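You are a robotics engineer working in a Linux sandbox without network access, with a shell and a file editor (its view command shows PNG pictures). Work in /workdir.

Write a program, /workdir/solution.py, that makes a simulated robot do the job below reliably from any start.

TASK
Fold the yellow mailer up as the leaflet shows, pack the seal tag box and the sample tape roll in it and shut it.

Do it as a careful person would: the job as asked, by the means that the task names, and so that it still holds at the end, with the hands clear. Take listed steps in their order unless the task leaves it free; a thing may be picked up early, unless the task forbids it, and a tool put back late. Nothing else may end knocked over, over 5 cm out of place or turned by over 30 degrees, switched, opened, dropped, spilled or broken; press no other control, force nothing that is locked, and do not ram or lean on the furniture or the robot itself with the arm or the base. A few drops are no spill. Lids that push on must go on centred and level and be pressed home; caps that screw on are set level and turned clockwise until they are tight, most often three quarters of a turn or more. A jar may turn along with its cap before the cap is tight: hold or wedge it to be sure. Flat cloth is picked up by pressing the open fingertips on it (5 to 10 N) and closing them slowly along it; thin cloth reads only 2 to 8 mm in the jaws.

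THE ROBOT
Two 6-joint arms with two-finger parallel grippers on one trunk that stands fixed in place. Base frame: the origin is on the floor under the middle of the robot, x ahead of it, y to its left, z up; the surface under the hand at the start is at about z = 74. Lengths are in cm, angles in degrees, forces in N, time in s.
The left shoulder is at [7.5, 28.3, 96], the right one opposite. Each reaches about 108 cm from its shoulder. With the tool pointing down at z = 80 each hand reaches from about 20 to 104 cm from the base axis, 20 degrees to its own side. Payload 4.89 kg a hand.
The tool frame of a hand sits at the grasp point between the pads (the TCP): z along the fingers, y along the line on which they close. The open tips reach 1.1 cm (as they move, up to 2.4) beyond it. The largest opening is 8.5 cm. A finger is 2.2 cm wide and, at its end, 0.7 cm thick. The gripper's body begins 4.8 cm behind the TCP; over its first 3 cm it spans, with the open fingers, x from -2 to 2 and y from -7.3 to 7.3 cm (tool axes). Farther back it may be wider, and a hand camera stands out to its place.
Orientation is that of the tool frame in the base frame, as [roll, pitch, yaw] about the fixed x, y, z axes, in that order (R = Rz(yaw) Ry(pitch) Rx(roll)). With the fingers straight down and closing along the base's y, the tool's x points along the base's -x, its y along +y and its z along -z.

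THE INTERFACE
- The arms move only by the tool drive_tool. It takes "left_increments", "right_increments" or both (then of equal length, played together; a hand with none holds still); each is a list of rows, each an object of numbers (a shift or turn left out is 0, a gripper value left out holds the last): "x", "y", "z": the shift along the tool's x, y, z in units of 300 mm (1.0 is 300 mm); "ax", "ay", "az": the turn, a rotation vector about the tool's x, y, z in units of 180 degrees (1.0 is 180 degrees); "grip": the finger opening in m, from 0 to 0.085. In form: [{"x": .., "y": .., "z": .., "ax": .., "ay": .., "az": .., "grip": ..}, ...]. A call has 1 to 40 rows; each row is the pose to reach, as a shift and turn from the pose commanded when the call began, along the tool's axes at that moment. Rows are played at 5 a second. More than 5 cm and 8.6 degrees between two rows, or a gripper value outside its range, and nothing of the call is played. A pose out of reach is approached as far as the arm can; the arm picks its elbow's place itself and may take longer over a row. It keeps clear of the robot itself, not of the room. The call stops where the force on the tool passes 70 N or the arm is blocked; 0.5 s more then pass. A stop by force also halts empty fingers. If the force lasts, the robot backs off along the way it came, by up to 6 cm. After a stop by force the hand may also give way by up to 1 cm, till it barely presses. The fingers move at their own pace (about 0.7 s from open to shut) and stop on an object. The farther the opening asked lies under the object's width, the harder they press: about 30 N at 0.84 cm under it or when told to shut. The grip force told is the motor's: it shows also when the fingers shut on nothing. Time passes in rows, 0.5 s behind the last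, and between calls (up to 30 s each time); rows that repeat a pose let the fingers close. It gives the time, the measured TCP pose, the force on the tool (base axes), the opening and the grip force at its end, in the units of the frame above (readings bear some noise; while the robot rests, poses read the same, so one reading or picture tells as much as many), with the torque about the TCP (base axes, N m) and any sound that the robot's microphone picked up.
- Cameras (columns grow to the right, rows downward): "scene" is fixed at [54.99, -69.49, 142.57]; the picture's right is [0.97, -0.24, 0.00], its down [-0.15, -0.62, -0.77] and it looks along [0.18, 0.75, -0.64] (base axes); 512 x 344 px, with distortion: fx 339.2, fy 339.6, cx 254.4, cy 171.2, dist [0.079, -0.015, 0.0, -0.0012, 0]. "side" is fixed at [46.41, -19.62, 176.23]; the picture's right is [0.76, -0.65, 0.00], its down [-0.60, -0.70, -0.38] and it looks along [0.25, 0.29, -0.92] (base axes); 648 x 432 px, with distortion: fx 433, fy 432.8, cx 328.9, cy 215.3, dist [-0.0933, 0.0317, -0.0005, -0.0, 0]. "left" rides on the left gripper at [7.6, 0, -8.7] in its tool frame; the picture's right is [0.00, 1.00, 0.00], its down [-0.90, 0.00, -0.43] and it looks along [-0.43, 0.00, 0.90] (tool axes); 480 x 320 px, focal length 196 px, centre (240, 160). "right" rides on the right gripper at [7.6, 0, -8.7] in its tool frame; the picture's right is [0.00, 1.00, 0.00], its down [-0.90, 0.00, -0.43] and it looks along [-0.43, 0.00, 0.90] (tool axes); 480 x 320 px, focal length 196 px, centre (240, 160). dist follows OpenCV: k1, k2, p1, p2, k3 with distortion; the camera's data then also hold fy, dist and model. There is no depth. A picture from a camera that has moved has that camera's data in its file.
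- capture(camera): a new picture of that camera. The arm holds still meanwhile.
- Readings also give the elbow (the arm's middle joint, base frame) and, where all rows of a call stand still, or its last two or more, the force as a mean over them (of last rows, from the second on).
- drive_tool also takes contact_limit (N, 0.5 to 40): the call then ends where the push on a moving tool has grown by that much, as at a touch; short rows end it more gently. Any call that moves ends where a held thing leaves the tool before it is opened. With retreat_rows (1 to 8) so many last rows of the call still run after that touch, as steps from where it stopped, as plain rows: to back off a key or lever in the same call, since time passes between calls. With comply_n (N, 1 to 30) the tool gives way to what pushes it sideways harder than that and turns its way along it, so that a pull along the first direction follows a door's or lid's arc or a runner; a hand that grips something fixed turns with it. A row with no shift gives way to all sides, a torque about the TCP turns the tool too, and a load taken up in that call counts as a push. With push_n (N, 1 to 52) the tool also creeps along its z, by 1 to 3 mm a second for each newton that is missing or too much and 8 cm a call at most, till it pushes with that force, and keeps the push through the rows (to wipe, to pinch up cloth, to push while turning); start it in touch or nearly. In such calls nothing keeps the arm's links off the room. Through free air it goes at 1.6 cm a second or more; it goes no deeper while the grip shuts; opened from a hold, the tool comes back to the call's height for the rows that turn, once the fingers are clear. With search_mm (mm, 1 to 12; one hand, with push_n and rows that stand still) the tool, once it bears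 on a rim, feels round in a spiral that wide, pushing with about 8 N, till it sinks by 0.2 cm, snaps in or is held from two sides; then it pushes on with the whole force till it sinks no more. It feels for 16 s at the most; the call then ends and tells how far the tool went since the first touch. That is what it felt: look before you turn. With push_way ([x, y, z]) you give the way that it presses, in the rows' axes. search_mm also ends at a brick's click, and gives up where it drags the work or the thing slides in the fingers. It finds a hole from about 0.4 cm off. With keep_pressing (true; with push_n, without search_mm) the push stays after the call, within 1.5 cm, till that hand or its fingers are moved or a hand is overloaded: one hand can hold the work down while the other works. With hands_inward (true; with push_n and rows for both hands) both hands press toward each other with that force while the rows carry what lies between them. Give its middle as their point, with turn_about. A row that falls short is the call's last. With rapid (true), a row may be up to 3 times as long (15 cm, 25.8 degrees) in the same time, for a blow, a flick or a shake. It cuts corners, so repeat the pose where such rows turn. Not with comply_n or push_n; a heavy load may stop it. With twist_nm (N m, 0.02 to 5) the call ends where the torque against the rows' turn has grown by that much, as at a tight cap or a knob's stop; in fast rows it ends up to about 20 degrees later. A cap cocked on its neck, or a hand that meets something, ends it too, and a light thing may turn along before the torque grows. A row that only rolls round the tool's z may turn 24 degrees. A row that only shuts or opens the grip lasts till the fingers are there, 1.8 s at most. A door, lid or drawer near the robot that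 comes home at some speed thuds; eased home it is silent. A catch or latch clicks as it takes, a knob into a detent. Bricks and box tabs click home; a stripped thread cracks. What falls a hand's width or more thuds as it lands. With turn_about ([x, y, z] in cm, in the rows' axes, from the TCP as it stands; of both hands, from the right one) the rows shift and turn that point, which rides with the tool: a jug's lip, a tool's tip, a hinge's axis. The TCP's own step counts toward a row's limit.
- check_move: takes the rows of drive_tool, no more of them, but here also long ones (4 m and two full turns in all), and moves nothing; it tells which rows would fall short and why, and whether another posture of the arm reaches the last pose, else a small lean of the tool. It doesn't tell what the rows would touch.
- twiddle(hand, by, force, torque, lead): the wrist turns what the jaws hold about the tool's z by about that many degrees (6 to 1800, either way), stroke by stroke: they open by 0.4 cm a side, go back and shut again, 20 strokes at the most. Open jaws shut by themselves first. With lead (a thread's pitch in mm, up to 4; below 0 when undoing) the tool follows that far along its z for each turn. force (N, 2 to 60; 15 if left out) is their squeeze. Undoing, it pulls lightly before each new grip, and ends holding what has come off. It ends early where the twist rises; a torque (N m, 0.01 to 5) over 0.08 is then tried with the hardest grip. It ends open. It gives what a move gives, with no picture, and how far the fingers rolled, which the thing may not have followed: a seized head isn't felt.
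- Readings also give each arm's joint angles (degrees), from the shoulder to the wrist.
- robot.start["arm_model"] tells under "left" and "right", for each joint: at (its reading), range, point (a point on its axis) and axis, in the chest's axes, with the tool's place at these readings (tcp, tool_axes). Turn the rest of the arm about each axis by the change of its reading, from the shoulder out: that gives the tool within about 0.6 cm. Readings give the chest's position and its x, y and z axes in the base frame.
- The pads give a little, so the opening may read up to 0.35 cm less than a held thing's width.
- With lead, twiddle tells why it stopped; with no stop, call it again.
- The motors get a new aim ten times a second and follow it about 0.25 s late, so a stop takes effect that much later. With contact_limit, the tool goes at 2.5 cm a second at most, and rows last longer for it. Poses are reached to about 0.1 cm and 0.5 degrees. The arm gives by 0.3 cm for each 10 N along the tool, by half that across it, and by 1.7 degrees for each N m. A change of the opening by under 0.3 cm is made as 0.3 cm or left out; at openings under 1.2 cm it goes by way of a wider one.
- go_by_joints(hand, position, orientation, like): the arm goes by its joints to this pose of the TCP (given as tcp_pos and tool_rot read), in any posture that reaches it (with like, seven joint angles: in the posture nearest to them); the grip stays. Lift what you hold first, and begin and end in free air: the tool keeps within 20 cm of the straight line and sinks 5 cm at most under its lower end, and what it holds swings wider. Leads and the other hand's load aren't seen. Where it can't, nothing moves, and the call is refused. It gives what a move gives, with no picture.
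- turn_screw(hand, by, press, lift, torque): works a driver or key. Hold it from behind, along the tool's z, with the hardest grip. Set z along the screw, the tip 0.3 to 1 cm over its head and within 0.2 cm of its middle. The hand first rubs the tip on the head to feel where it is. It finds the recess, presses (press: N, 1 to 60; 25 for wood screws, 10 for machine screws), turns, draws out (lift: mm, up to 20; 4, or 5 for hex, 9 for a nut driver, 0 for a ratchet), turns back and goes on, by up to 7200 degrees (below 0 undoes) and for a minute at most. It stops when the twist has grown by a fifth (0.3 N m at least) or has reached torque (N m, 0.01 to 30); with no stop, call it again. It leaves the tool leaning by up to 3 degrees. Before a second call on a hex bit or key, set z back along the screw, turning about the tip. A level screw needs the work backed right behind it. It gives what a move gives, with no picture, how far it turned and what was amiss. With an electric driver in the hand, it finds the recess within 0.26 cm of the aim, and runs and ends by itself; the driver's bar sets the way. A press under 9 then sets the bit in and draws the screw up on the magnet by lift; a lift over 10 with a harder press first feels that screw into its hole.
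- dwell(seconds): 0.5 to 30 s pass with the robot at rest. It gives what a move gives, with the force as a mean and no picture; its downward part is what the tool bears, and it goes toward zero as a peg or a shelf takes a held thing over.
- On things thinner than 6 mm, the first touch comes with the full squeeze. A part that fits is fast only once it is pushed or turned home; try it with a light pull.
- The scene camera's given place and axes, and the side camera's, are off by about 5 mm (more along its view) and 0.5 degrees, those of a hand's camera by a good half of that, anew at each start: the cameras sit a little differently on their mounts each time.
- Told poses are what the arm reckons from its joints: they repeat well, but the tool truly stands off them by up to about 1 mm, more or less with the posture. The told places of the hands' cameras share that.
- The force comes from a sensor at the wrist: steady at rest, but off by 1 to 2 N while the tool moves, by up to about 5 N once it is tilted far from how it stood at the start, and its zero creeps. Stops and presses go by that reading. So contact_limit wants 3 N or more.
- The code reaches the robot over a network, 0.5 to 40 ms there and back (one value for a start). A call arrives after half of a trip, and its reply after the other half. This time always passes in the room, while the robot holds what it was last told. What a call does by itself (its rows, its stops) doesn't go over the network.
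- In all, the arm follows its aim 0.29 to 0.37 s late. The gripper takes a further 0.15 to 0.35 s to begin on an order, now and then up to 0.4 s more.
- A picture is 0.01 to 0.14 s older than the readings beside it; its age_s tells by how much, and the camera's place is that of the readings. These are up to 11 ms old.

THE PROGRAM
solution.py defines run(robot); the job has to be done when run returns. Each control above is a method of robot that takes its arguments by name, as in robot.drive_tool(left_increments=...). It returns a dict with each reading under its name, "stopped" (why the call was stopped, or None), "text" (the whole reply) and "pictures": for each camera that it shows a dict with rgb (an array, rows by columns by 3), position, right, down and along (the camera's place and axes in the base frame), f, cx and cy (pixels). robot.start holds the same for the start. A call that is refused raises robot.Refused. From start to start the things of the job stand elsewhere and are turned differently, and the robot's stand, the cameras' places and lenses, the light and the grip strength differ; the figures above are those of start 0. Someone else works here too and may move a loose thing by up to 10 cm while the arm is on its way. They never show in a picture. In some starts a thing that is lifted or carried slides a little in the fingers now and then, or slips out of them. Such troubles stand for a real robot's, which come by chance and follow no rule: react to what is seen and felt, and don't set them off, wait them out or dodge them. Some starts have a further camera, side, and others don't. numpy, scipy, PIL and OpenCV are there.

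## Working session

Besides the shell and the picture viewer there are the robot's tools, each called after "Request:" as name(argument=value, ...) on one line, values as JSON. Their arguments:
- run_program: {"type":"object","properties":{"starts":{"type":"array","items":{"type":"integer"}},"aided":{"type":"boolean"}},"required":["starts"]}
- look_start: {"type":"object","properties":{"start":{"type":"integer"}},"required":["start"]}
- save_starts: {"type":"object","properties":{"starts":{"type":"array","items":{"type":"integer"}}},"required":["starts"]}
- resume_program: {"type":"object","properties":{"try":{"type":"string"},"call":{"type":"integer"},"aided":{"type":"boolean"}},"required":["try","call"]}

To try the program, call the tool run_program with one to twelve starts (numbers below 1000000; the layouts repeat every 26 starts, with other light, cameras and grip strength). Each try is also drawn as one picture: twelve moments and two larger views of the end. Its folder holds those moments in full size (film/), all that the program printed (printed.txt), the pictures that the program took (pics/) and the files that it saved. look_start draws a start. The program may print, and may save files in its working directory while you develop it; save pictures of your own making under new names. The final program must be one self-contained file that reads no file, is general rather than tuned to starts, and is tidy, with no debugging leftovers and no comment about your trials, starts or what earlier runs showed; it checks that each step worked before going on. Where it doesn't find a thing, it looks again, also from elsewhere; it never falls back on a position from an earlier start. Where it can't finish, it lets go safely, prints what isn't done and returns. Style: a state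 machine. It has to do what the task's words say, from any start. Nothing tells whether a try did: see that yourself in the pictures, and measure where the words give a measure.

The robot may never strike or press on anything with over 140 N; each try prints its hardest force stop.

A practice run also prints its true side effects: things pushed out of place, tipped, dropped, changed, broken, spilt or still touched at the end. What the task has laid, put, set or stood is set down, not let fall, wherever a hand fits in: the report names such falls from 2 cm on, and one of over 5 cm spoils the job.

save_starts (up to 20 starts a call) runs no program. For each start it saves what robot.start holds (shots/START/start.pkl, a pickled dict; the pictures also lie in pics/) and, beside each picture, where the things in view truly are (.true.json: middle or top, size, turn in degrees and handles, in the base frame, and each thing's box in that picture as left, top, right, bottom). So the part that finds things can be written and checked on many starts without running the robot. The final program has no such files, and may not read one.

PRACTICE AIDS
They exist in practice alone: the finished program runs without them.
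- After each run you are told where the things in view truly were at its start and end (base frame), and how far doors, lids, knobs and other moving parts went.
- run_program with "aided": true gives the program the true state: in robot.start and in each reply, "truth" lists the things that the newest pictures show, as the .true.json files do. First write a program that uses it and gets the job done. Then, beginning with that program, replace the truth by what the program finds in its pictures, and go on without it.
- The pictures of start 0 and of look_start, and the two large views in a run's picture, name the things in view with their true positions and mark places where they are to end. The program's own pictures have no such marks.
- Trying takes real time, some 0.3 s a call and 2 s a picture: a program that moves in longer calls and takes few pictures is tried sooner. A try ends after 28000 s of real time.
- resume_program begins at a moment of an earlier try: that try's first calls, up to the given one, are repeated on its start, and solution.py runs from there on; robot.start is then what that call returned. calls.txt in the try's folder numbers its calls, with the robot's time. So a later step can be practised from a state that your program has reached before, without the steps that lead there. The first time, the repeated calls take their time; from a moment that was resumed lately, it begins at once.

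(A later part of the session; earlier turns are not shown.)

View /workdir/tmp/m0.png

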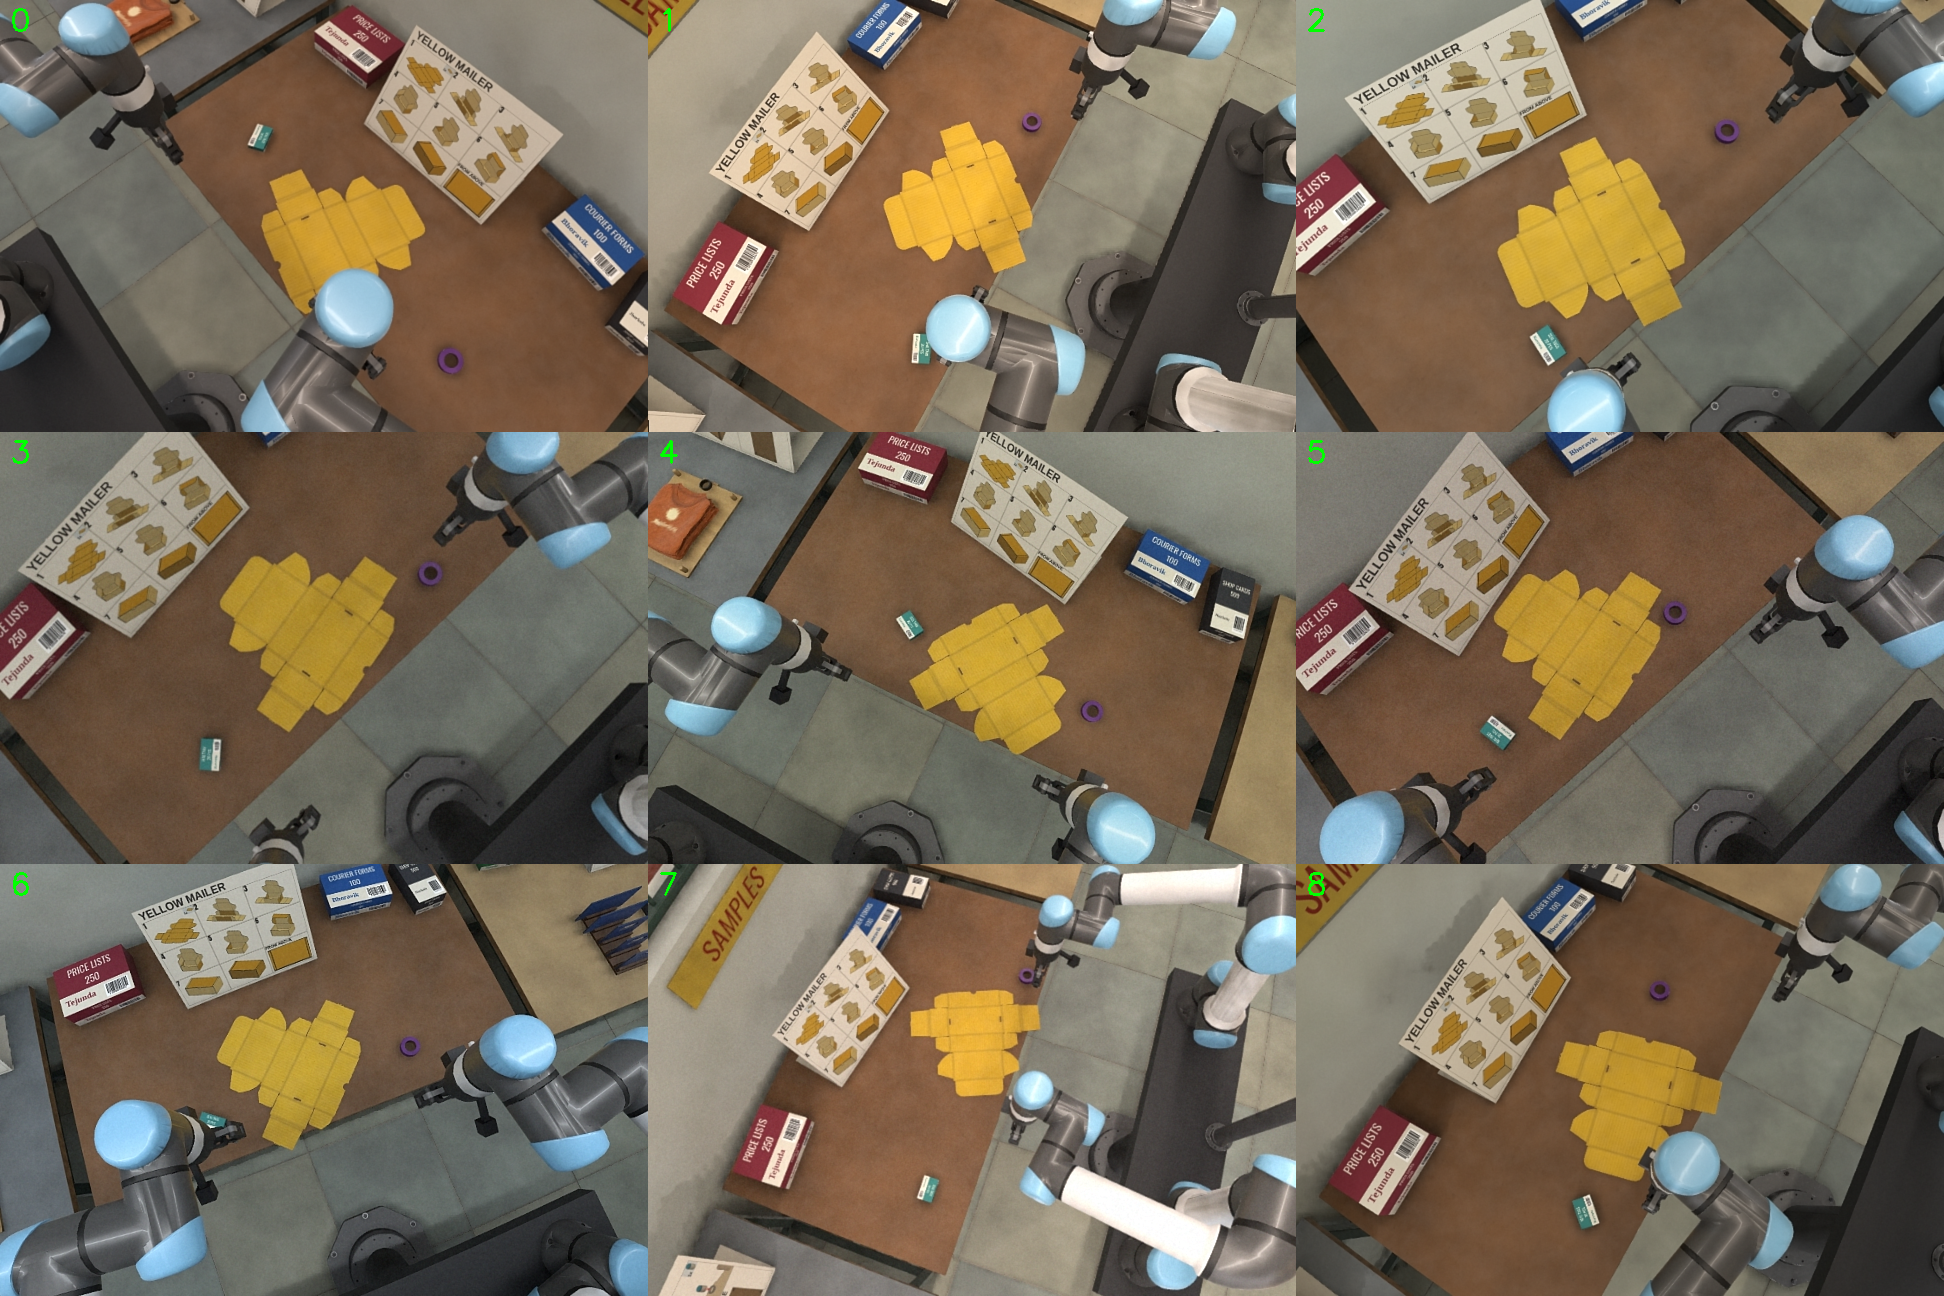

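View /workdir/tmp/m1.png

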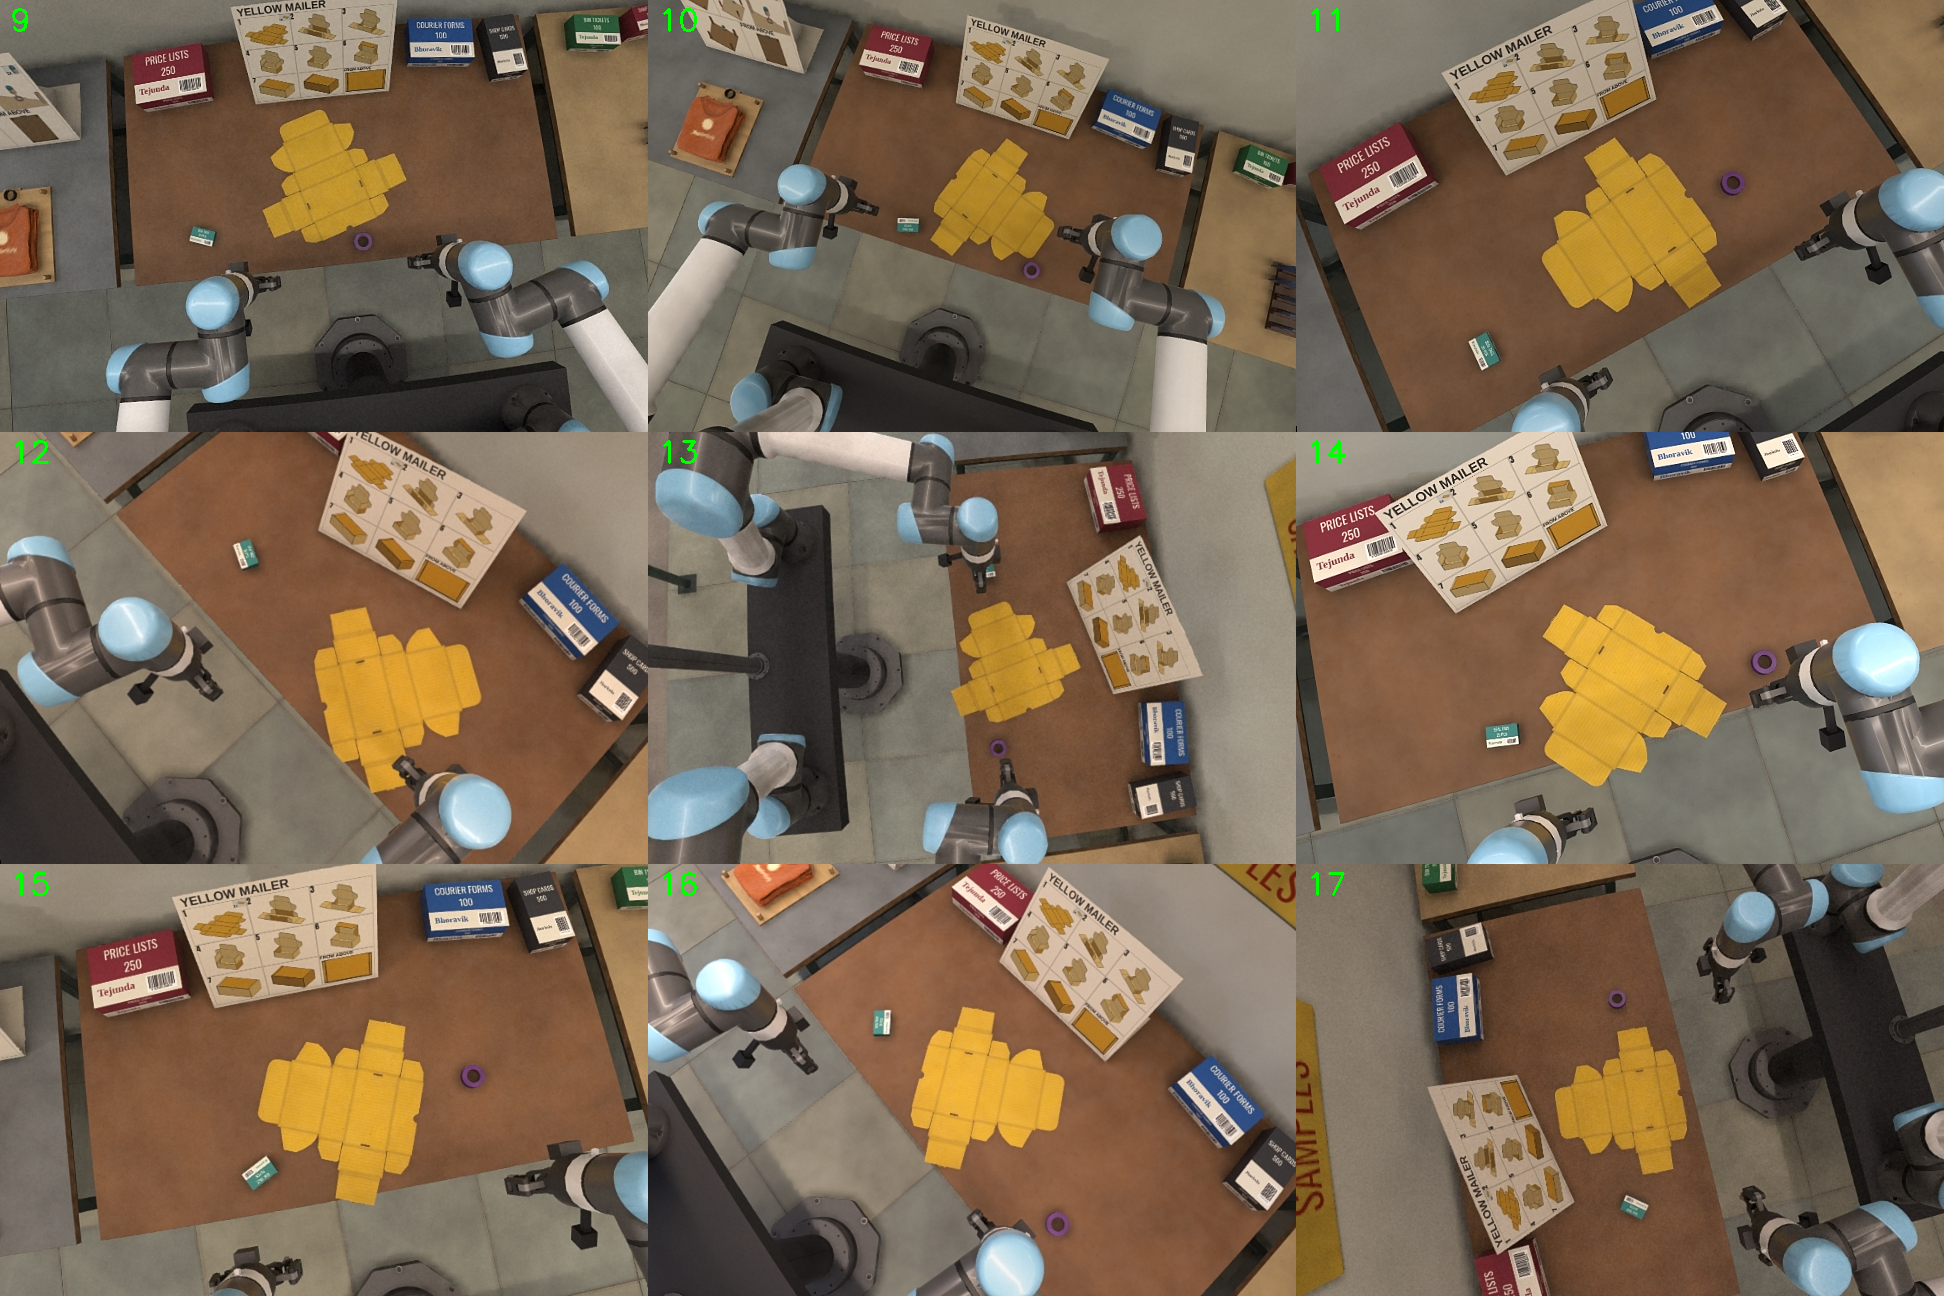

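View /workdir/tmp/m2.png

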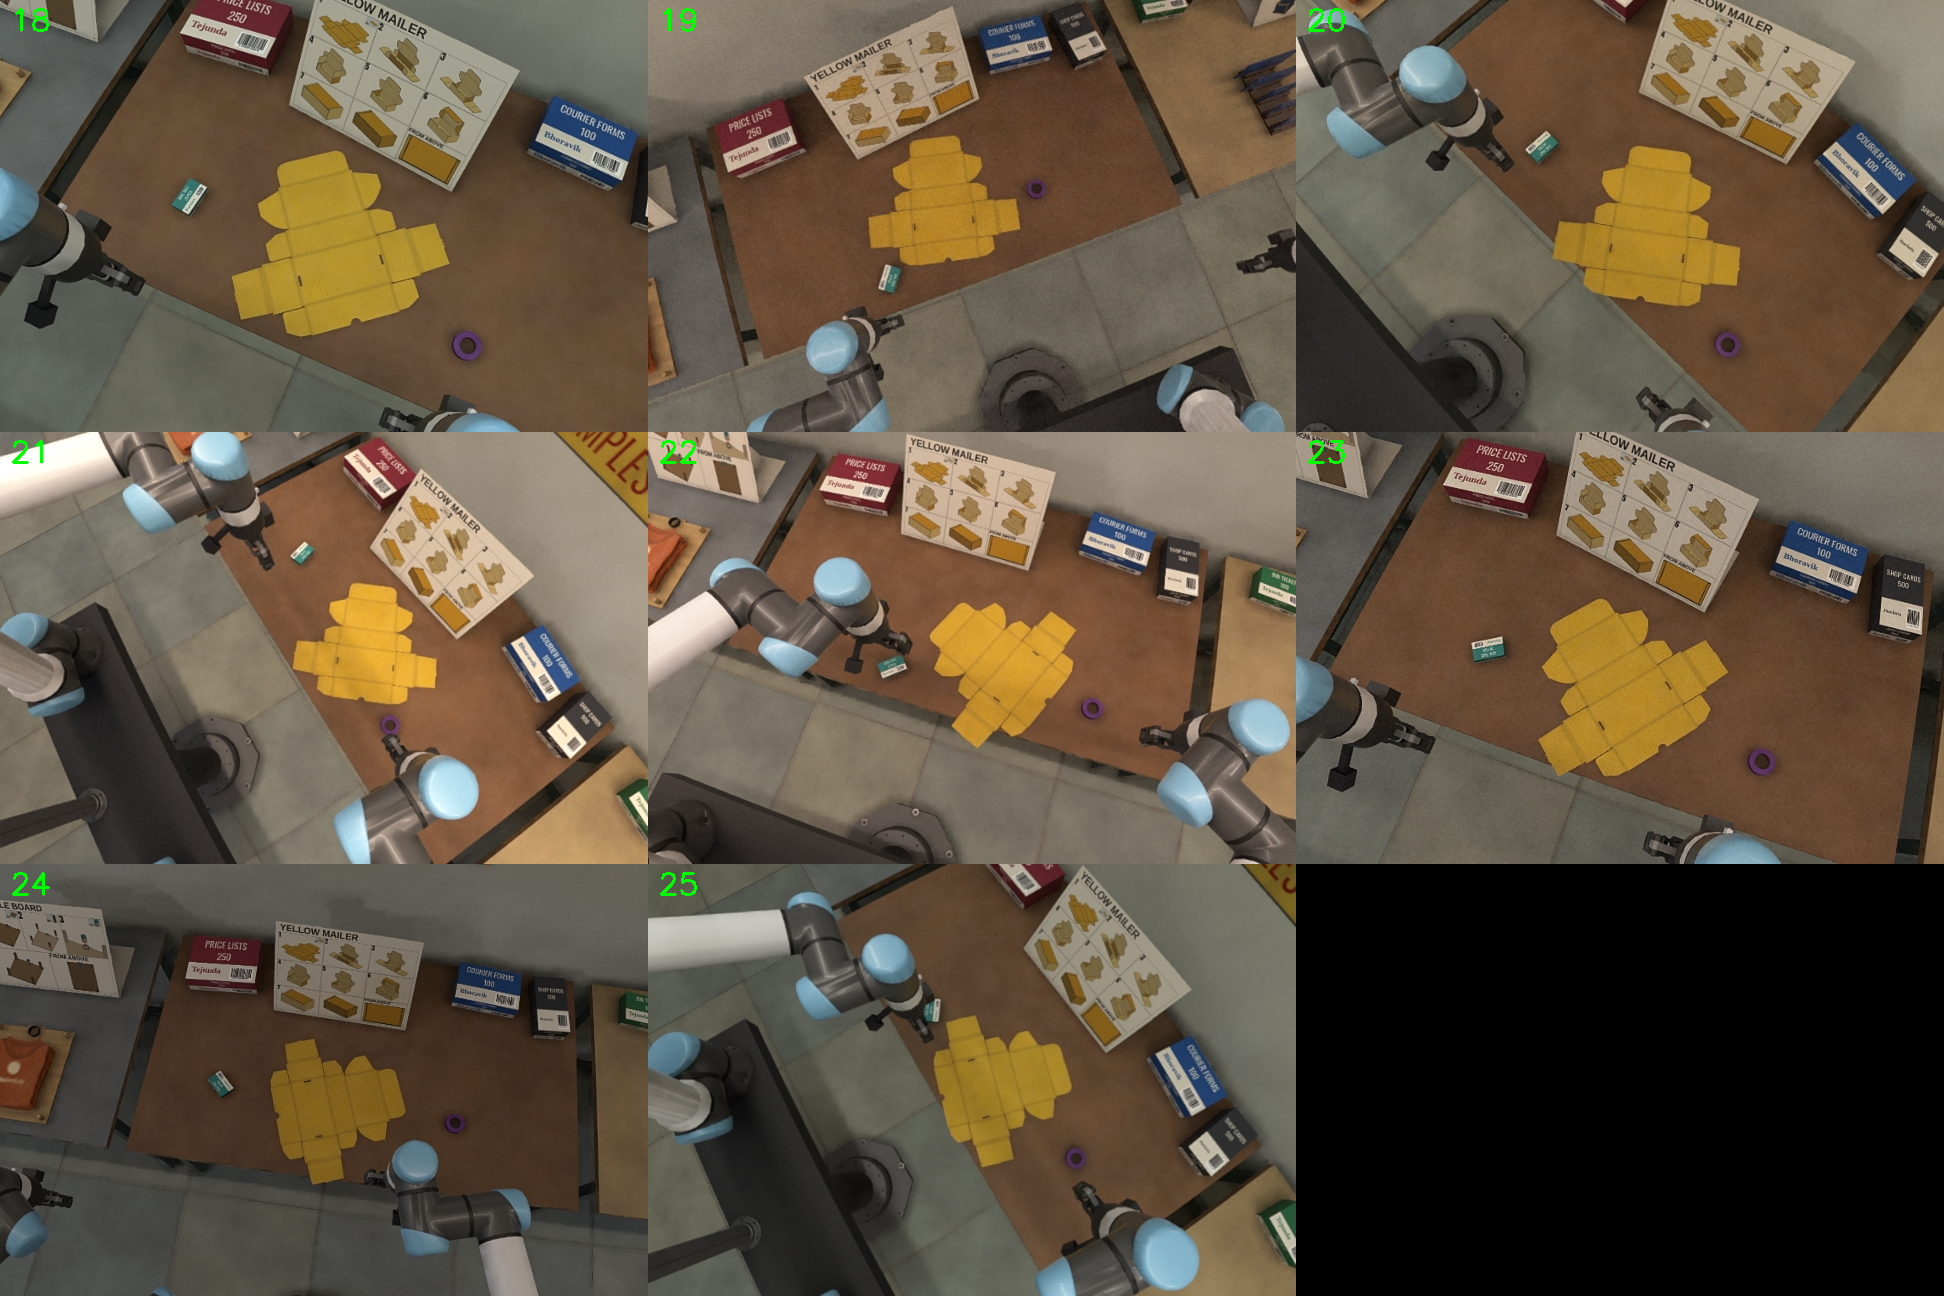

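```bash
cd /workdir; cat > tmp/geo.py <<'E'
import json,glob,numpy as np,collections
acc=collections.defaultdict(list)
poses={}
for i in range(26):
    th={}
    for f in glob.glob(f'shots/{i}/pics/*.true.json'):
        for t in json.load(open(f))['things']: th[t['name']]=t
    m=th['yellow mailer']; c=np.array(m['centre'][:2])
    # refine yaw from axis
    a=np.radians(m['yaw'])
    poses[i]=(c,a,th)
for it in range(4):
    acc=collections.defaultdict(list)
    for i,(c,a,th) in poses.items():
        R=np.array([[np.cos(a),np.sin(a)],[-np.sin(a),np.cos(a)]])
        for n,t in th.items():
            if 'pivot' in t:
                acc[n,'pivot'].append(R@(np.array(t['pivot'][:2])-c))
                acc[n,'centre'].append(R@(np.array(t['centre'][:2])-c))
                if 'handles' in t: acc[n,'h'].append(R@(np.array(t['handles'][0][:2])-c))
    mean={k:np.mean(v,0) for k,v in acc.items()}
    for i,(c,a,th) in poses.items():
        A=[np.zeros(2)];B=[th['yellow mailer']['centre'][:2]]
        for n,t in th.items():
            if 'pivot' in t:
                A+= [mean[n,'pivot'],mean[n,'centre']]; B+=[t['pivot'][:2],t['centre'][:2]]
        A=np.array(A);B=np.array(B);A0=A-A.mean(0);B0=B-B.mean(0)
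        a=np.arctan2((A0[:,0]*B0[:,1]-A0[:,1]*B0[:,0]).sum(),(A0*B0).sum())
        R=np.array([[np.cos(a),-np.sin(a)],[np.sin(a),np.cos(a)]])
        poses[i]=(B.mean(0)-R@A.mean(0),a,th)
for k in sorted(acc): print(k,len(acc[k]),np.round(mean[k],2),np.round(np.std(acc[k],0),2))
json.dump({i:[*map(float,p[0]),float(np.degrees(p[1]))] for i,p in poses.items()},open('tmp/poses.json','w'))
E
python3 tmp/geo.py
```

```text
('yellow mailer back wall', 'centre') 16 [0.01 8.22] [0.04 0.02]
('yellow mailer back wall', 'pivot') 16 [-0.01  5.16] [0.03 0.03]
('yellow mailer front wall', 'centre') 25 [ 0.01 -8.17] [0.02 0.03]
('yellow mailer front wall', 'pivot') 25 [ 0.01 -5.16] [0.02 0.03]
('yellow mailer left back ear', 'centre') 22 [-11.25   8.05] [0.03 0.02]
('yellow mailer left back ear', 'h') 22 [-12.94   7.67] [0.03 0.03]
('yellow mailer left back ear', 'pivot') 22 [-8.99  8.27] [0.03 0.02]
('yellow mailer left front ear', 'centre') 23 [-11.25  -8.06] [0.03 0.03]
('yellow mailer left front ear', 'h') 23 [-12.92  -7.68] [0.03 0.03]
('yellow mailer left front ear', 'pivot') 23 [-8.97 -8.27] [0.03 0.03]
('yellow mailer left inner wall', 'centre') 21 [-19.07  -0.  ] [0.03 0.03]
('yellow mailer left inner wall', 'h') 21 [-21.32  -0.  ] [0.02 0.03]
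('yellow mailer left inner wall', 'pivot') 21 [-16.11  -0.  ] [0.03 0.02]
('yellow mailer left lid wing', 'centre') 19 [-10.43  16.25] [0.02 0.03]
('yellow mailer left lid wing', 'h') 19 [-12.61  17.24] [0.03 0.03]
('yellow mailer left lid wing', 'pivot') 19 [-8.2  16.08] [0.03 0.03]
('yellow mailer left outer wall', 'centre') 22 [-1.24e+01 -1.00e-02] [0.03 0.03]
('yellow mailer left outer wall', 'pivot') 22 [-9.32 -0.01] [0.02 0.03]
('yellow mailer left wall top', 'centre') 21 [-15.77  -0.  ] [0.03 0.02]
('yellow mailer left wall top', 'pivot') 21 [-15.43  -0.  ] [0.03 0.02]
('yellow mailer lid', 'centre') 14 [-0.   16.27] [0.03 0.03]
('yellow mailer lid', 'pivot') 14 [1.000e-02 1.126e+01] [0.02 0.03]
('yellow mailer right back ear', 'centre') 13 [11.23  8.07] [0.03 0.02]
('yellow mailer right back ear', 'h') 13 [12.94  7.71] [0.03 0.03]
('yellow mailer right back ear', 'pivot') 13 [9.   8.28] [0.03 0.03]
('yellow mailer right front ear', 'centre') 22 [11.27 -8.04] [0.02 0.02]
('yellow mailer right front ear', 'h') 22 [12.95 -7.67] [0.03 0.03]
('yellow mailer right front ear', 'pivot') 22 [ 9.   -8.27] [0.02 0.03]
('yellow mailer right inner wall', 'centre') 13 [19.1  0. ] [0.03 0.02]
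('yellow mailer right inner wall', 'h') 13 [21.32  0.03] [0.03 0.03]
('yellow mailer right inner wall', 'pivot') 13 [16.1   0.02] [0.02 0.03]
('yellow mailer right lid wing', 'centre') 12 [10.43 16.27] [0.03 0.02]
('yellow mailer right lid wing', 'h') 12 [12.59 17.26] [0.04 0.02]
('yellow mailer right lid wing', 'pivot') 12 [ 8.18 16.11] [0.03 0.03]
('yellow mailer right outer wall', 'centre') 16 [12.41  0.03] [0.02 0.02]
('yellow mailer right outer wall', 'pivot') 16 [9.32 0.01] [0.03 0.03]
('yellow mailer right wall top', 'centre') 15 [1.58e+01 1.00e-02] [0.02 0.03]
('yellow mailer right wall top', 'pivot') 15 [15.44  0.04] [0.03 0.02]
('yellow mailer tuck flap', 'centre') 11 [-1.000e-02  2.394e+01] [0.02 0.01]
('yellow mailer tuck flap', 'h') 11 [ 0.   25.83] [0.01 0.03]
('yellow mailer tuck flap', 'pivot') 11 [-2.000e-02  2.123e+01] [0.03 0.02]
```

```bash
cd /workdir; cat > lib0.py <<'E'
import numpy as np, cv2, pickle
from scipy.spatial.transform import Rotation as Rot, Slerp

def Rz(d): return Rot.from_euler('z', d, degrees=True).as_matrix()
def Rx(d): return Rot.from_euler('x', d, degrees=True).as_matrix()
def Ry(d): return Rot.from_euler('y', d, degrees=True).as_matrix()
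def rpy(v): return Rot.from_euler('xyz', v, degrees=True).as_matrix()
def unit(v):
    v = np.asarray(v, float); return v / np.linalg.norm(v)
def frame(z, x):
    z = unit(z); x = np.asarray(x, float); x = unit(x - z * (x @ z))
    return np.column_stack([x, np.cross(z, x), z])
HANDS = ('left', 'right')

class Rig:
    def __init__(s, robot):
        s.robot = robot; s.last = robot.start; s.truth = {}
        s.cmd = {h: s.meas(h) for h in HANDS}
        s.grip = {h: s.last[h + '_opening'] for h in HANDS}
        s.note(robot.start); s.n = 0
    def note(s, r):
        t = r.get('truth')
        if t:
            for x in (t['things'] if isinstance(t, dict) else t): s.truth[x['name']] = x
    def meas(s, h):
        return np.array(s.last[h + '_tcp_pos'], float), rpy(s.last[h + '_tool_rot'])
    def force(s, h): return np.array(s.last[h + '_ft_force'])
    def rows(s, h, poses):
        p0, R0 = s.cmd[h]; out = []
        for p, R, g in poses:
            d = R0.T @ (p - p0) / 30; a = Rot.from_matrix(R0.T @ R).as_rotvec() / np.pi
            row = dict(x=d[0], y=d[1], z=d[2], ax=a[0], ay=a[1], az=a[2])
            if g is not None: row['grip'] = min(max(g, 0), 8.5) / 100
            out.append({k: float(v) for k, v in row.items()})
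        return out
    def play(s, plan, **kw):
        n = len(next(iter(plan.values())))
        for i in range(0, n, 40):
            args = {h + '_increments': s.rows(h, P[i:i + 40]) for h, P in plan.items()}
            r = s.robot.drive_tool(**args, **kw); s.last = r; s.note(r)
            for h, P in plan.items():
                p, R, g = P[i:i + 40][-1]
                s.cmd[h] = s.meas(h) if (r['stopped'] or 'push_n' in kw or 'comply_n' in kw) else (p, R)
            if r['stopped']: return r
        return r
    def move(s, step=4.0, turn=8.0, hold=0, kw={}, **goals):
        """goals: hand -> list of (p,R,grip) waypoints"""
        goals = {h: (g if isinstance(g, list) else [g]) for h, g in goals.items()}
        m = max(len(g) for g in goals.values())
        plan = {h: [] for h in goals}; cur = {h: s.cmd[h] for h in goals}
        for k in range(m):
            n = 1; seg = {}
            for h, g in goals.items():
                p, R, gr = g[min(k, len(g) - 1)]
                p = cur[h][0] if p is None else np.asarray(p, float); R = cur[h][1] if R is None else R
                rv = Rot.from_matrix(cur[h][1].T @ R).as_rotvec()
                n = max(n, int(np.ceil(np.linalg.norm(p - cur[h][0]) / step - 1e-6)), int(np.ceil(np.degrees(np.linalg.norm(rv)) / turn - 1e-6)))
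                seg[h] = p, R, gr, rv
            for h, (p, R, gr, rv) in seg.items():
                p0, R0 = cur[h]
                plan[h] += [(p0 + (p - p0) * i / n, R0 @ Rot.from_rotvec(rv * i / n).as_matrix(), gr) for i in range(1, n + 1)]
                cur[h] = p, R
        for h in plan: plan[h] += [plan[h][-1]] * hold
        return s.play(plan, **kw)
    def snap(s, cam):
        r = s.robot.capture(camera=cam); s.note(r)
        return r['pictures'][cam]
    def angles(s):
        return {n.replace('yellow mailer ', ''): t['now'] for n, t in s.truth.items() if 'now' in t}
E
cat > exp.py <<'E'
def run(robot):
    g = Rig(robot)
    print(type(robot.start.get('truth')))
    m = g.truth['yellow mailer']; c = np.array(m['centre']); M = Rz(m['yaw'])
    D = frame([0,0,-1],[-1,0,0])
    r = g.move(left=([50,45,107],D,0), right=([55,-35,106],D,0))
    print(r['text']); print(r.keys(), r['pictures'].keys() if 'pictures' in r else None)
    # camera straight down
    V = D @ Ry(25.5)
    print(V @ np.array([-.43,0,.9]))
    def campose(pc, R): return np.array(pc) - R @ np.array([7.6,0,-8.7])
    for (u,v,z) in [(0,8,32),(13,0,15),(10,18,15),(0,-5,15)]:
        pc = c + M @ np.array([u,v,z])
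        r = g.move(right=(campose(pc,V),V,8.5))
        print(r['stopped'], r['right_tcp_pos'], r['right_joint angles'])
        p = g.snap('right')
    r = robot.capture(camera='side'); print(r['text'])
    # leaflet
    V2 = D @ Ry(25.5) ; V2 = Ry(-55) @ V2
    r = g.move(right=(campose([76,0,103],V2),V2,8.5)); g.snap('right')
    print(r['stopped'], r['right_tcp_pos'], r['right_joint angles'])
    # look at other gripper
    r = g.move(right=([60,-25,100],D,8.5))
    L = frame([0,1,0],[0,0,1]) @ Ry(25.5)
    r = g.move(right=(campose([62,-5,103],L),L,8.5), left=([62,17,98],D,0)); g.snap('right')
    print(r['text'])
    r = g.move(left=(None,Rz(90)@D,0)); g.snap('right')
    r = g.move(left=(None,None,4),hold=4); g.snap('right')
    r = g.move(left=(None,None,8.5),hold=4); g.snap('right')
    print(r['text'])
E
cat lib0.py exp.py > solution.py
```

```text
(no output)
```

Request:
run_program(starts=[17], aided=true)

```text
start 17: the program ran to its end; ended at 27 s after 21 calls; force stops 0; side effects: none; picture: runs/003_start17/film.png
truly, at the start (base frame, cm): yellow mailer middle [73.3, 2.7, 74.1], turned -93.0 degrees; seal tag box middle [83.5, 32.9, 74.8], turned -37.0 degrees; yellow mailer inside top [73.7, 2.7, 74.3], turned -93.0 degrees; sample tape roll middle [74.7, -29.5, 74.9], turned -14.0 degrees; yellow mailer right front ear middle [64.7, -8.2, 74.1], turned to -0.0 degrees (shut 90.0, open 0.0); yellow mailer right inner wall middle [72.4, -16.4, 74.1], turned to -0.0 degrees (shut 90.0, open 0.0); yellow mailer right wall top middle [72.6, -13.1, 74.1], turned to -0.0 degrees (shut 90.0, open 0.0); yellow mailer right outer wall middle [72.7, -9.7, 74.1], turned to -0.0 degrees (shut 90.0, open 0.0); yellow mailer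 left inner wall middle [74.2, 21.7, 74.1], turned to -0.0 degrees (shut 90.0, open 0.0); yellow mailer front wall middle [65.1, 3.1, 74.1], turned to 0.0 degrees (shut 90.0, open 0.0); yellow mailer left front ear middle [65.8, 14.3, 74.1], turned to -0.0 degrees (shut 90.0, open 0.0); yellow mailer left wall top middle [74.0, 18.4, 74.1], turned to -0.0 degrees (shut 90.0, open 0.0); yellow mailer left outer wall middle [73.9, 15.1, 74.1], turned to -0.0 degrees (shut 90.0, open 0.0); yellow mailer right back ear middle [80.8, -8.9, 74.1], turned to 0.0 degrees (shut 90.0, open 0.0); yellow mailer left back ear middle [81.9, 13.5, 74.1], turned to 0.0 degrees (shut 90.0, open 0.0); yellow mailer back wall middle [81.5, 2.3, 74.1], turned to -0.0 degrees (shut 90.0, open 0.0)
truly, at the end (base frame, cm): yellow mailer middle [73.3, 2.7, 74.1], turned -93.0 degrees; seal tag box middle [83.5, 32.9, 74.8], turned -37.0 degrees; yellow mailer inside top [73.7, 2.7, 74.3], turned -93.0 degrees; sample tape roll middle [74.7, -29.5, 74.9], turned -14.0 degrees; yellow mailer left front ear middle [65.8, 14.3, 74.1], turned to -0.0 degrees (shut 90.0, open 0.0); yellow mailer left outer wall middle [73.9, 15.1, 74.1], turned to -0.0 degrees (shut 90.0, open 0.0); yellow mailer left wall top middle [74.0, 18.4, 74.1], turned to -0.0 degrees (shut 90.0, open 0.0); yellow mailer left inner wall middle [74.2, 21.7, 74.1], turned to -0.0 degrees (shut 90.0, open 0.0); yellow mailer front wall middle [65.1, 3.1, 74.1], turned to 0.0 degrees (shut 90.0, open 0.0); yellow mailer right front ear middle [64.7, -8.2, 74.1], turned to -0.0 degrees (shut 90.0, open 0.0); yellow mailer left back ear middle [81.9, 13.5, 74.1], turned to 0.0 degrees (shut 90.0, open 0.0); yellow mailer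 right outer wall middle [72.7, -9.7, 74.1], turned to -0.0 degrees (shut 90.0, open 0.0); yellow mailer back wall middle [81.5, 2.3, 74.1], turned to -0.0 degrees (shut 90.0, open 0.0); yellow mailer right wall top middle [72.6, -13.1, 74.1], turned to -0.0 degrees (shut 90.0, open 0.0); yellow mailer right inner wall middle [72.4, -16.4, 74.1], turned to -0.0 degrees (shut 90.0, open 0.0); yellow mailer left lid wing middle [90.0, 12.3, 74.1], turned to 0.0 degrees (shut 90.0, open 0.0)
truly, parts that move: yellow mailer right front ear turns from 90 (shut) to 0 (open) degrees: -0 at the start, -0 to -0 on the way, -0 at the end; yellow mailer right inner wall turns from 90 (shut) to 0 (open) degrees: -0 at the start, -0 to -0 on the way, -0 at the end; yellow mailer right wall top turns from 90 (shut) to 0 (open) degrees: -0 at the start, -0 to -0 on the way, -0 at the end; yellow mailer right outer wall turns from 90 (shut) to 0 (open) degrees: -0 at the start, -0 to -0 on the way, -0 at the end; yellow mailer left inner wall turns from 90 (shut) to 0 (open) degrees: -0 at the start, -0 to -0 on the way, -0 at the end; yellow mailer front wall turns from 90 (shut) to 0 (open) degrees: 0 at the start, 0 to 0 on the way, 0 at the end; yellow mailer left front ear turns from 90 (shut) to 0 (open) degrees: -0 at the start, -0 to -0 on the way, -0 at the end; yellow mailer left wall top turns from 90 (shut) to 0 (open) degrees: -0 at the start, -0 to -0 on the way, -0 at the end
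, [0.0, 0.0, 1.0]]
dict_keys(['stopped', 'text', 't', 'left_tcp_pos', 'left_tool_rot', 'left_ft_force', 'left_torque', 'left_opening', 'left_grip_force', 'left_joint angles', 'left_elbow', 'right_tcp_pos', 'right_tool_rot', 'right_ft_force', 'right_torque', 'right_opening', 'right_grip_force', 'right_joint angles', 'right_elbow', "left joints allow a turn about the tool's z of", "right joints allow a turn about the tool's z of", 'chest position', 'chest axes', 'truth', 'pictures']) dict_keys([])
[ 6.51685143e-04  0.00000000e+00 -9.97446528e-01]
None [77.62, -6.13, 97.37] [15.3, 68.1, 0.0, 4.8, 54.0, 84.5, 14.6]
None [70.75, -18.69, 79.58] [7.6, 47.8, 0.0, 71.0, 99.4, 87.3, 7.2]
None [85.86, -17.06, 81.12] [7.4, 81.0, 0.0, 2.2, 64.0, 87.4, 7.0]
None [63.46, -5.84, 78.84] [18.6, 46.3, 0.0, 75.3, 103.2, 83.8, 17.7]
taken
None [76.66, -8.86, 101.57] [18.5, 29.3, 0.0, 87.1, 150.5, 100.3, 15.3]
t: 19.6
left_tcp_pos: [62.0, 17.0, 97.97]
left_tool_rot: [179.6, -0.1, -180.0]
left_ft_force: [-0.2, 0.0, 0.8]
left_torque: [-0.01, -0.02, 0.01]
left_opening: 0.0
left_grip_force: 18.8
left_joint angles: [11.6, 18.3, 0.0, 92.8, 111.0, 90.4, 11.6]
left_elbow: [19.01, 38.6, 136.3]
right_tcp_pos: [51.83, -2.72, 99.58]
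right_tool_rot: [14.8, -63.8, -103.4]
right_ft_force: [0.7, 13.4, -5.4]
right_torque: [1.53, -0.1, 0.12]
right_opening: 8.5
right_grip_force: 0.0
right_joint angles: [4.8, 55.4, 0.0, 88.2, -40.2, 25.3, -101.3]
right_elbow: [40.79, -38.4, 120.1]
left joints allow a turn about the tool's z of: [180.0, -160.0]
right joints allow a turn about the tool's z of: [270.0, -70.0]
chest position: [0.0, -0.0, 96.01]
chest axes: [[1.0, 0.0001, 0.0], [-0.0001, 1.0, 0.0], [0.0, 0.0, 1.0]]
t: 27.3
left_tcp_pos: [61.99, 16.98, 97.98]
left_tool_rot: [179.9, -0.2, -89.8]
left_ft_force: [0.1, -0.6, 0.4]
left_mean force: [-0.03, -0.46, 0.31]
left_torque: [0.09, 0.03, 0.01]
left_opening: 8.5
left_grip_force: 0.1
left_joint angles: [11.4, 18.2, 0.0, 93.0, 111.1, 89.8, 101.6]
left_elbow: [18.88, 38.69, 136.4]
right_tcp_pos: [51.83, -2.73, 99.58]
right_tool_rot: [13.8, -63.8, -102.4]
right_ft_force: [0.4, 13.5, -5.7]
right_mean force: [0.42, 13.46, -5.91]
right_torque: [1.56, -0.08, 0.08]
right_opening: 8.5
right_grip_force: 0.0
right_joint angles: [4.9, 55.5, 0.0, 88.3, -40.4, 25.4, -101.3]
right_elbow: [40.8, -38.3, 120.11]
left joints allow a turn about the tool's z of: [270.0, -70.0]
chest position: [0.0, -0.0, 96.01]
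chest axes: [[1.0, 0.0, 0.0], [0.0, 1.0, 0.0], [0.0, 0.0, 1.0]]
```

```bash
cd /workdir; ls runs/003_start17 runs/003_start17/*; cat runs/003_start17/calls.txt | cut -c1-200; cat > mont.py <<'E'
import sys,cv2,numpy as np,glob,os
# usage: mont.py out cols scale files...
out,cols,sc=sys.argv[1],int(sys.argv[2]),float(sys.argv[3]); fs=sys.argv[4:]
ims=[]
for f in fs:
    im=cv2.imread(f); im=cv2.resize(im,(int(480*sc),int(320*sc)),interpolation=cv2.INTER_CUBIC if sc>1 else cv2.INTER_AREA)
    cv2.putText(im,os.path.basename(f)[:-4],(4,14),0,.5,(0,255,0),1); ims.append(im)
while len(ims)%cols: ims.append(ims[0]*0)
cv2.imwrite(out,np.vstack([np.hstack(ims[i:i+cols]) for i in range(0,len(ims),cols)]))
E
python3 mont.py tmp/a.png 3 1.25 $(ls runs/003_start17/pics/*right.png | tail -9)
```

```text
runs/003_start17/calls.txt
runs/003_start17/film.png
runs/003_start17/printed.txt
runs/003_start17/solution.py

runs/003_start17:
calls.txt
film
film.png
pics
printed.txt
solution.py

runs/003_start17/film:
00_0s.png
01_0s.png
02_7s.png
03_7s.png
04_13s.png
05_13s.png
06_20s.png
07_20s.png
08_25s.png
09_25s.png
10_27s.png
11_27s.png

runs/003_start17/pics:
000_left.json
000_left.png
000_right.json
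000_right.png
000_scene.json
000_scene.png
000_side.json
000_side.png
003_right.json
003_right.png
006_right.json
006_right.png
008_right.json
008_right.png
010_right.json
010_right.png
011_side.json
011_side.png
014_right.json
014_right.png
018_right.json
018_right.png
020_right.json
020_right.png
023_right.json
023_right.png
025_right.json
025_right.png
1 1.7 s drive_tool
2 4.8 s drive_tool
3 4.8 s capture
4 6.9 s drive_tool
5 6.9 s capture
6 8.6 s drive_tool
7 8.6 s capture
8 10.8 s drive_tool
9 10.8 s capture
10 10.8 s capture
11 12.8 s drive_tool
12 12.8 s capture
13 15.5 s drive_tool
14 19.6 s drive_tool
15 19.6 s capture
16 22.6 s drive_tool
17 22.6 s capture
18 25.1 s drive_tool
19 25.1 s capture
20 27.3 s drive_tool
21 27.3 s capture
```

View /workdir/tmp/a.png

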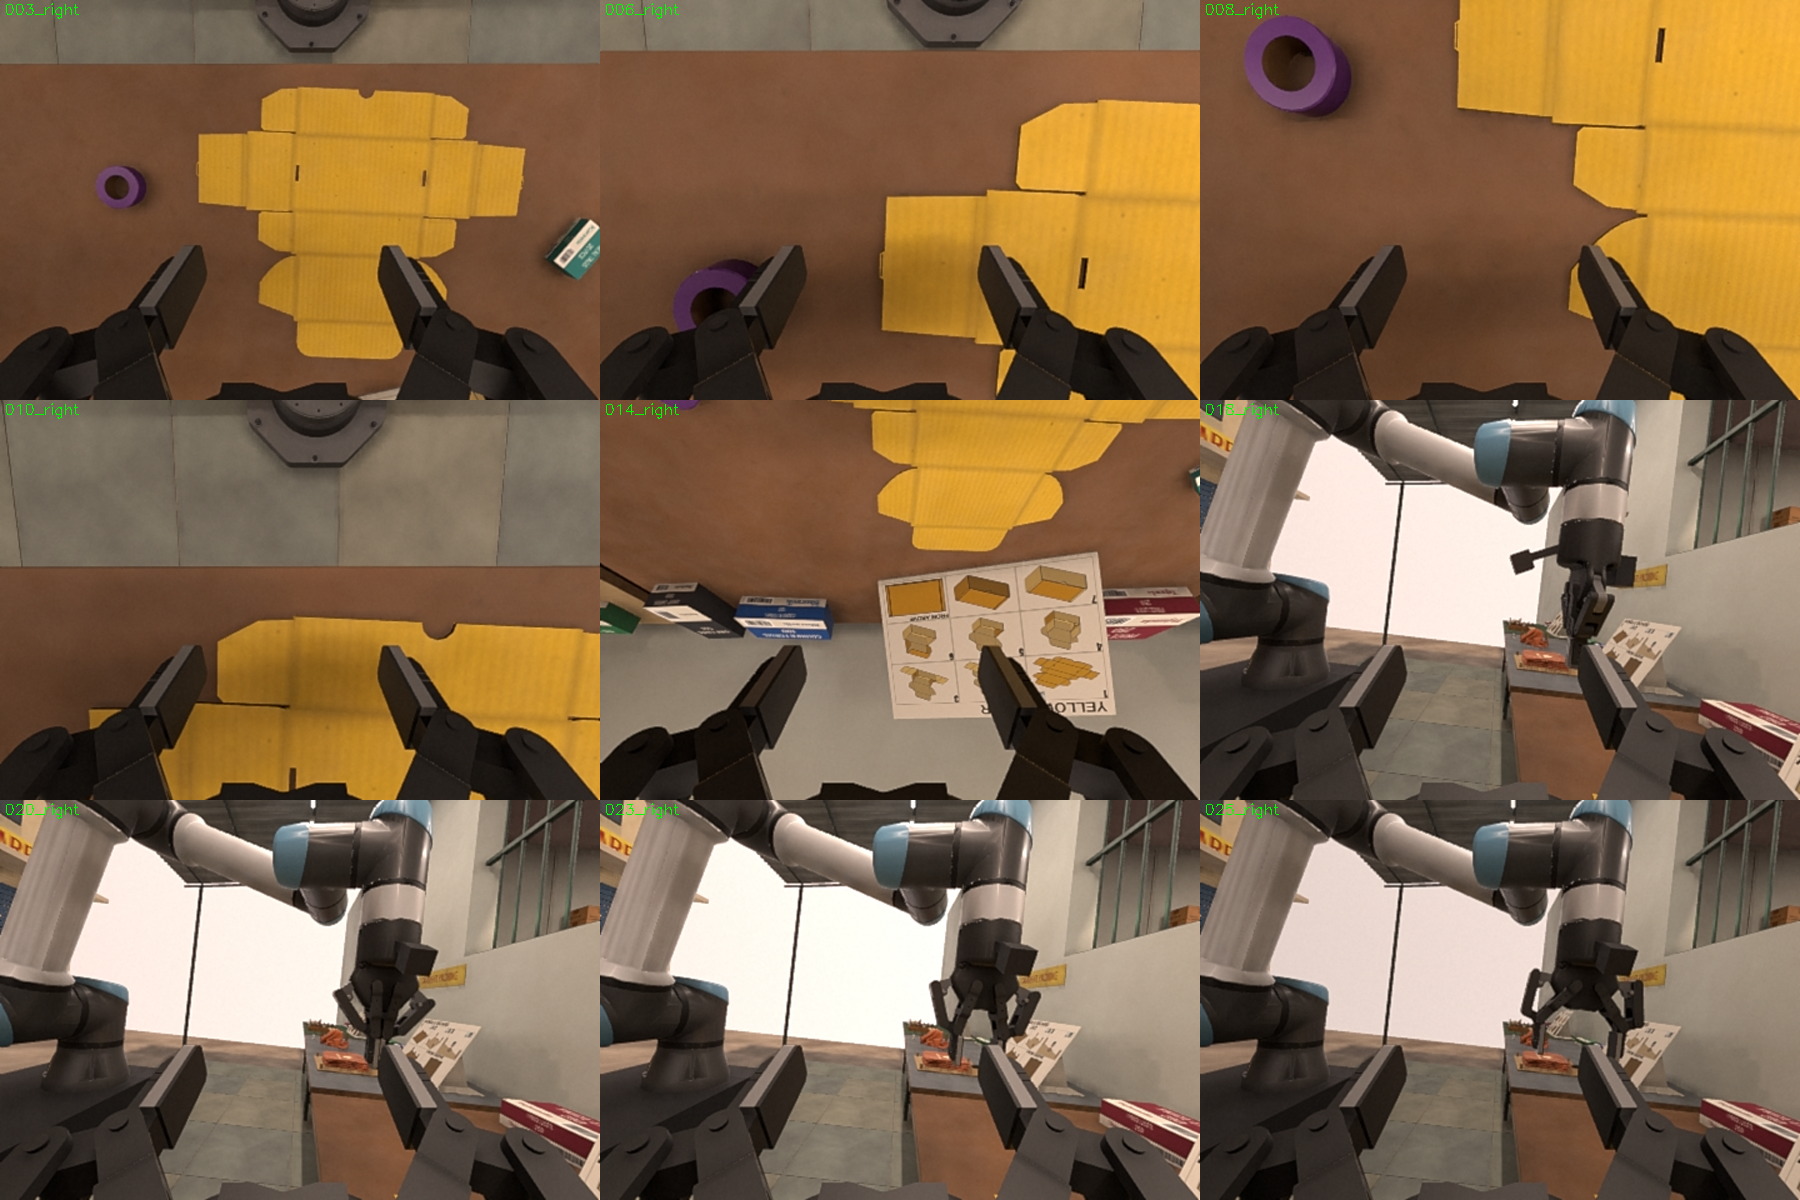

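```bash
cd /workdir; cat >> lib0.py <<'E'
    def rep(s, tag, h, names=(), cam='side'):
        if cam: s.snap(cam)
        r = s.last; a = s.angles(); m = s.truth['yellow mailer']
        print(tag, 'p', np.round(s.loc(r[h + '_tcp_pos']), 2), 'F', np.round(s.M.T @ np.array(r.get(h + '_mean force', r[h + '_ft_force'])), 1), 'op', r[h+'_opening'], r['stopped'] or '', {n: a.get(n) for n in names}, m['centre'], m['yaw'], m['tilt'])
    def setm(s, x, y, yaw): s.c = np.array([x, y, 74.0]); s.M = Rz(yaw)
    def W(s, u, v, z): return s.c + s.M @ np.array([u, v, z], float)
    def loc(s, p): return s.M.T @ (np.array(p) - s.c)
    def tip(s, uvz, R, g=0, off=(0, 0, 2.4)):
        return (s.W(*uvz) - R @ np.array(off, float), R, g)
E
python3 -c "
import json; print(json.load(open('/workdir/tmp/poses.json')))" | tr -d ' ' | sed 's/\([0-9]\.[0-9][0-9]\)[0-9]*/\1/g'
cat > exp.py <<'E'
def run(robot):
    g = Rig(robot); g.setm(73.28,2.68,-92.9); M = g.M
    Dl = M @ frame([0,0,-1],[0,-1,0])
    Ll = M @ frame([np.sin(.6),0,-np.cos(.6)],[0,-1,0])
    g.move(left=[g.tip((-4,0,20),Ll), g.tip((-4,0,1.5),Ll)], right=[g.tip((24,0,20),Dl), g.tip((24,0,1),Dl)])
    r = g.move(right=g.tip((24,0,-1),Dl), step=.1, kw=dict(contact_limit=3)); print(r['text']); g.rep('touch table','right',cam=None)
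    for z in (0.3,0.1,0,-.1,-.2,-.3):
        g.move(right=g.tip((24,0,z),Dl),hold=2); g.rep('z%.2f'%z,'right',cam=None)
    g.move(right=[g.tip((24,0,1),Dl),g.tip((19,0,1),Dl)])
    for z in (0.5,0.4,0.3,0.2,0.1,0,-.1):
        g.move(right=g.tip((19,0,z),Dl),hold=2); g.rep('card z%.2f'%z,'right',cam=None)
    g.move(right=[g.tip((19,0,1),Dl),g.tip((24,2.5,1),Dl)])
    g.move(left=g.tip((-4,0,.8),Ll))
    r = g.move(left=(None,None,0), hold=3, kw=dict(push_n=15, push_way=list(Ll.T@[0,0,-1]), keep_pressing=True)); print(r['text']); g.rep('hold','left')
    N=['right outer wall','right wall top','right inner wall']
    for u,z in [(23.2,.05),(22.9,.05),(22.8,.05),(22.7,.05),(22.6,.05),(22.6,.3),(22.55,.6),(22.5,1),(22.4,1.5),(22.2,2.5)]:
        g.move(right=g.tip((u,2.5,z),Dl),hold=2,step=.3); g.rep('u%.2f'%u,'right',N)
E
cat lib0.py exp.py > solution.py
```

```text
{'0':[67.03,7.33,-106.55],'1':[68.06,4.56,-41.06],'2':[76.47,-6.28,-15.39],'3':[73.26,-8.92,-78.45],'4':[83.90,-5.85,144.70],'5':[77.16,-4.53,-74.71],'6':[74.08,1.99,-44.50],'7':[76.71,-15.12,22.27],'8':[77.63,-4.86,14.47],'9':[74.66,5.94,-72.77],'10':[77.74,3.82,161.16],'11':[76.39,-10.60,5.72],'12':[78.38,-12.34,-121.13],'13':[77.59,-13.73,15.02],'14':[78.85,-8.09,41.70],'15':[78.05,6.01,-21.41],'16':[77.33,0.57,-142.65],'17':[73.28,2.68,-92.71],'18':[77.03,-3.49,-51.84],'19':[78.04,8.02,-102.83],'20':[72.11,-21.91,-54.60],'21':[78.42,-7.05,-40.54],'22':[69.52,-23.46,-23.34],'23':[76.63,-15.69,-39.70],'24':[78.50,7.21,-160.76],'25':[65.32,2.21,-107.14]}
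```

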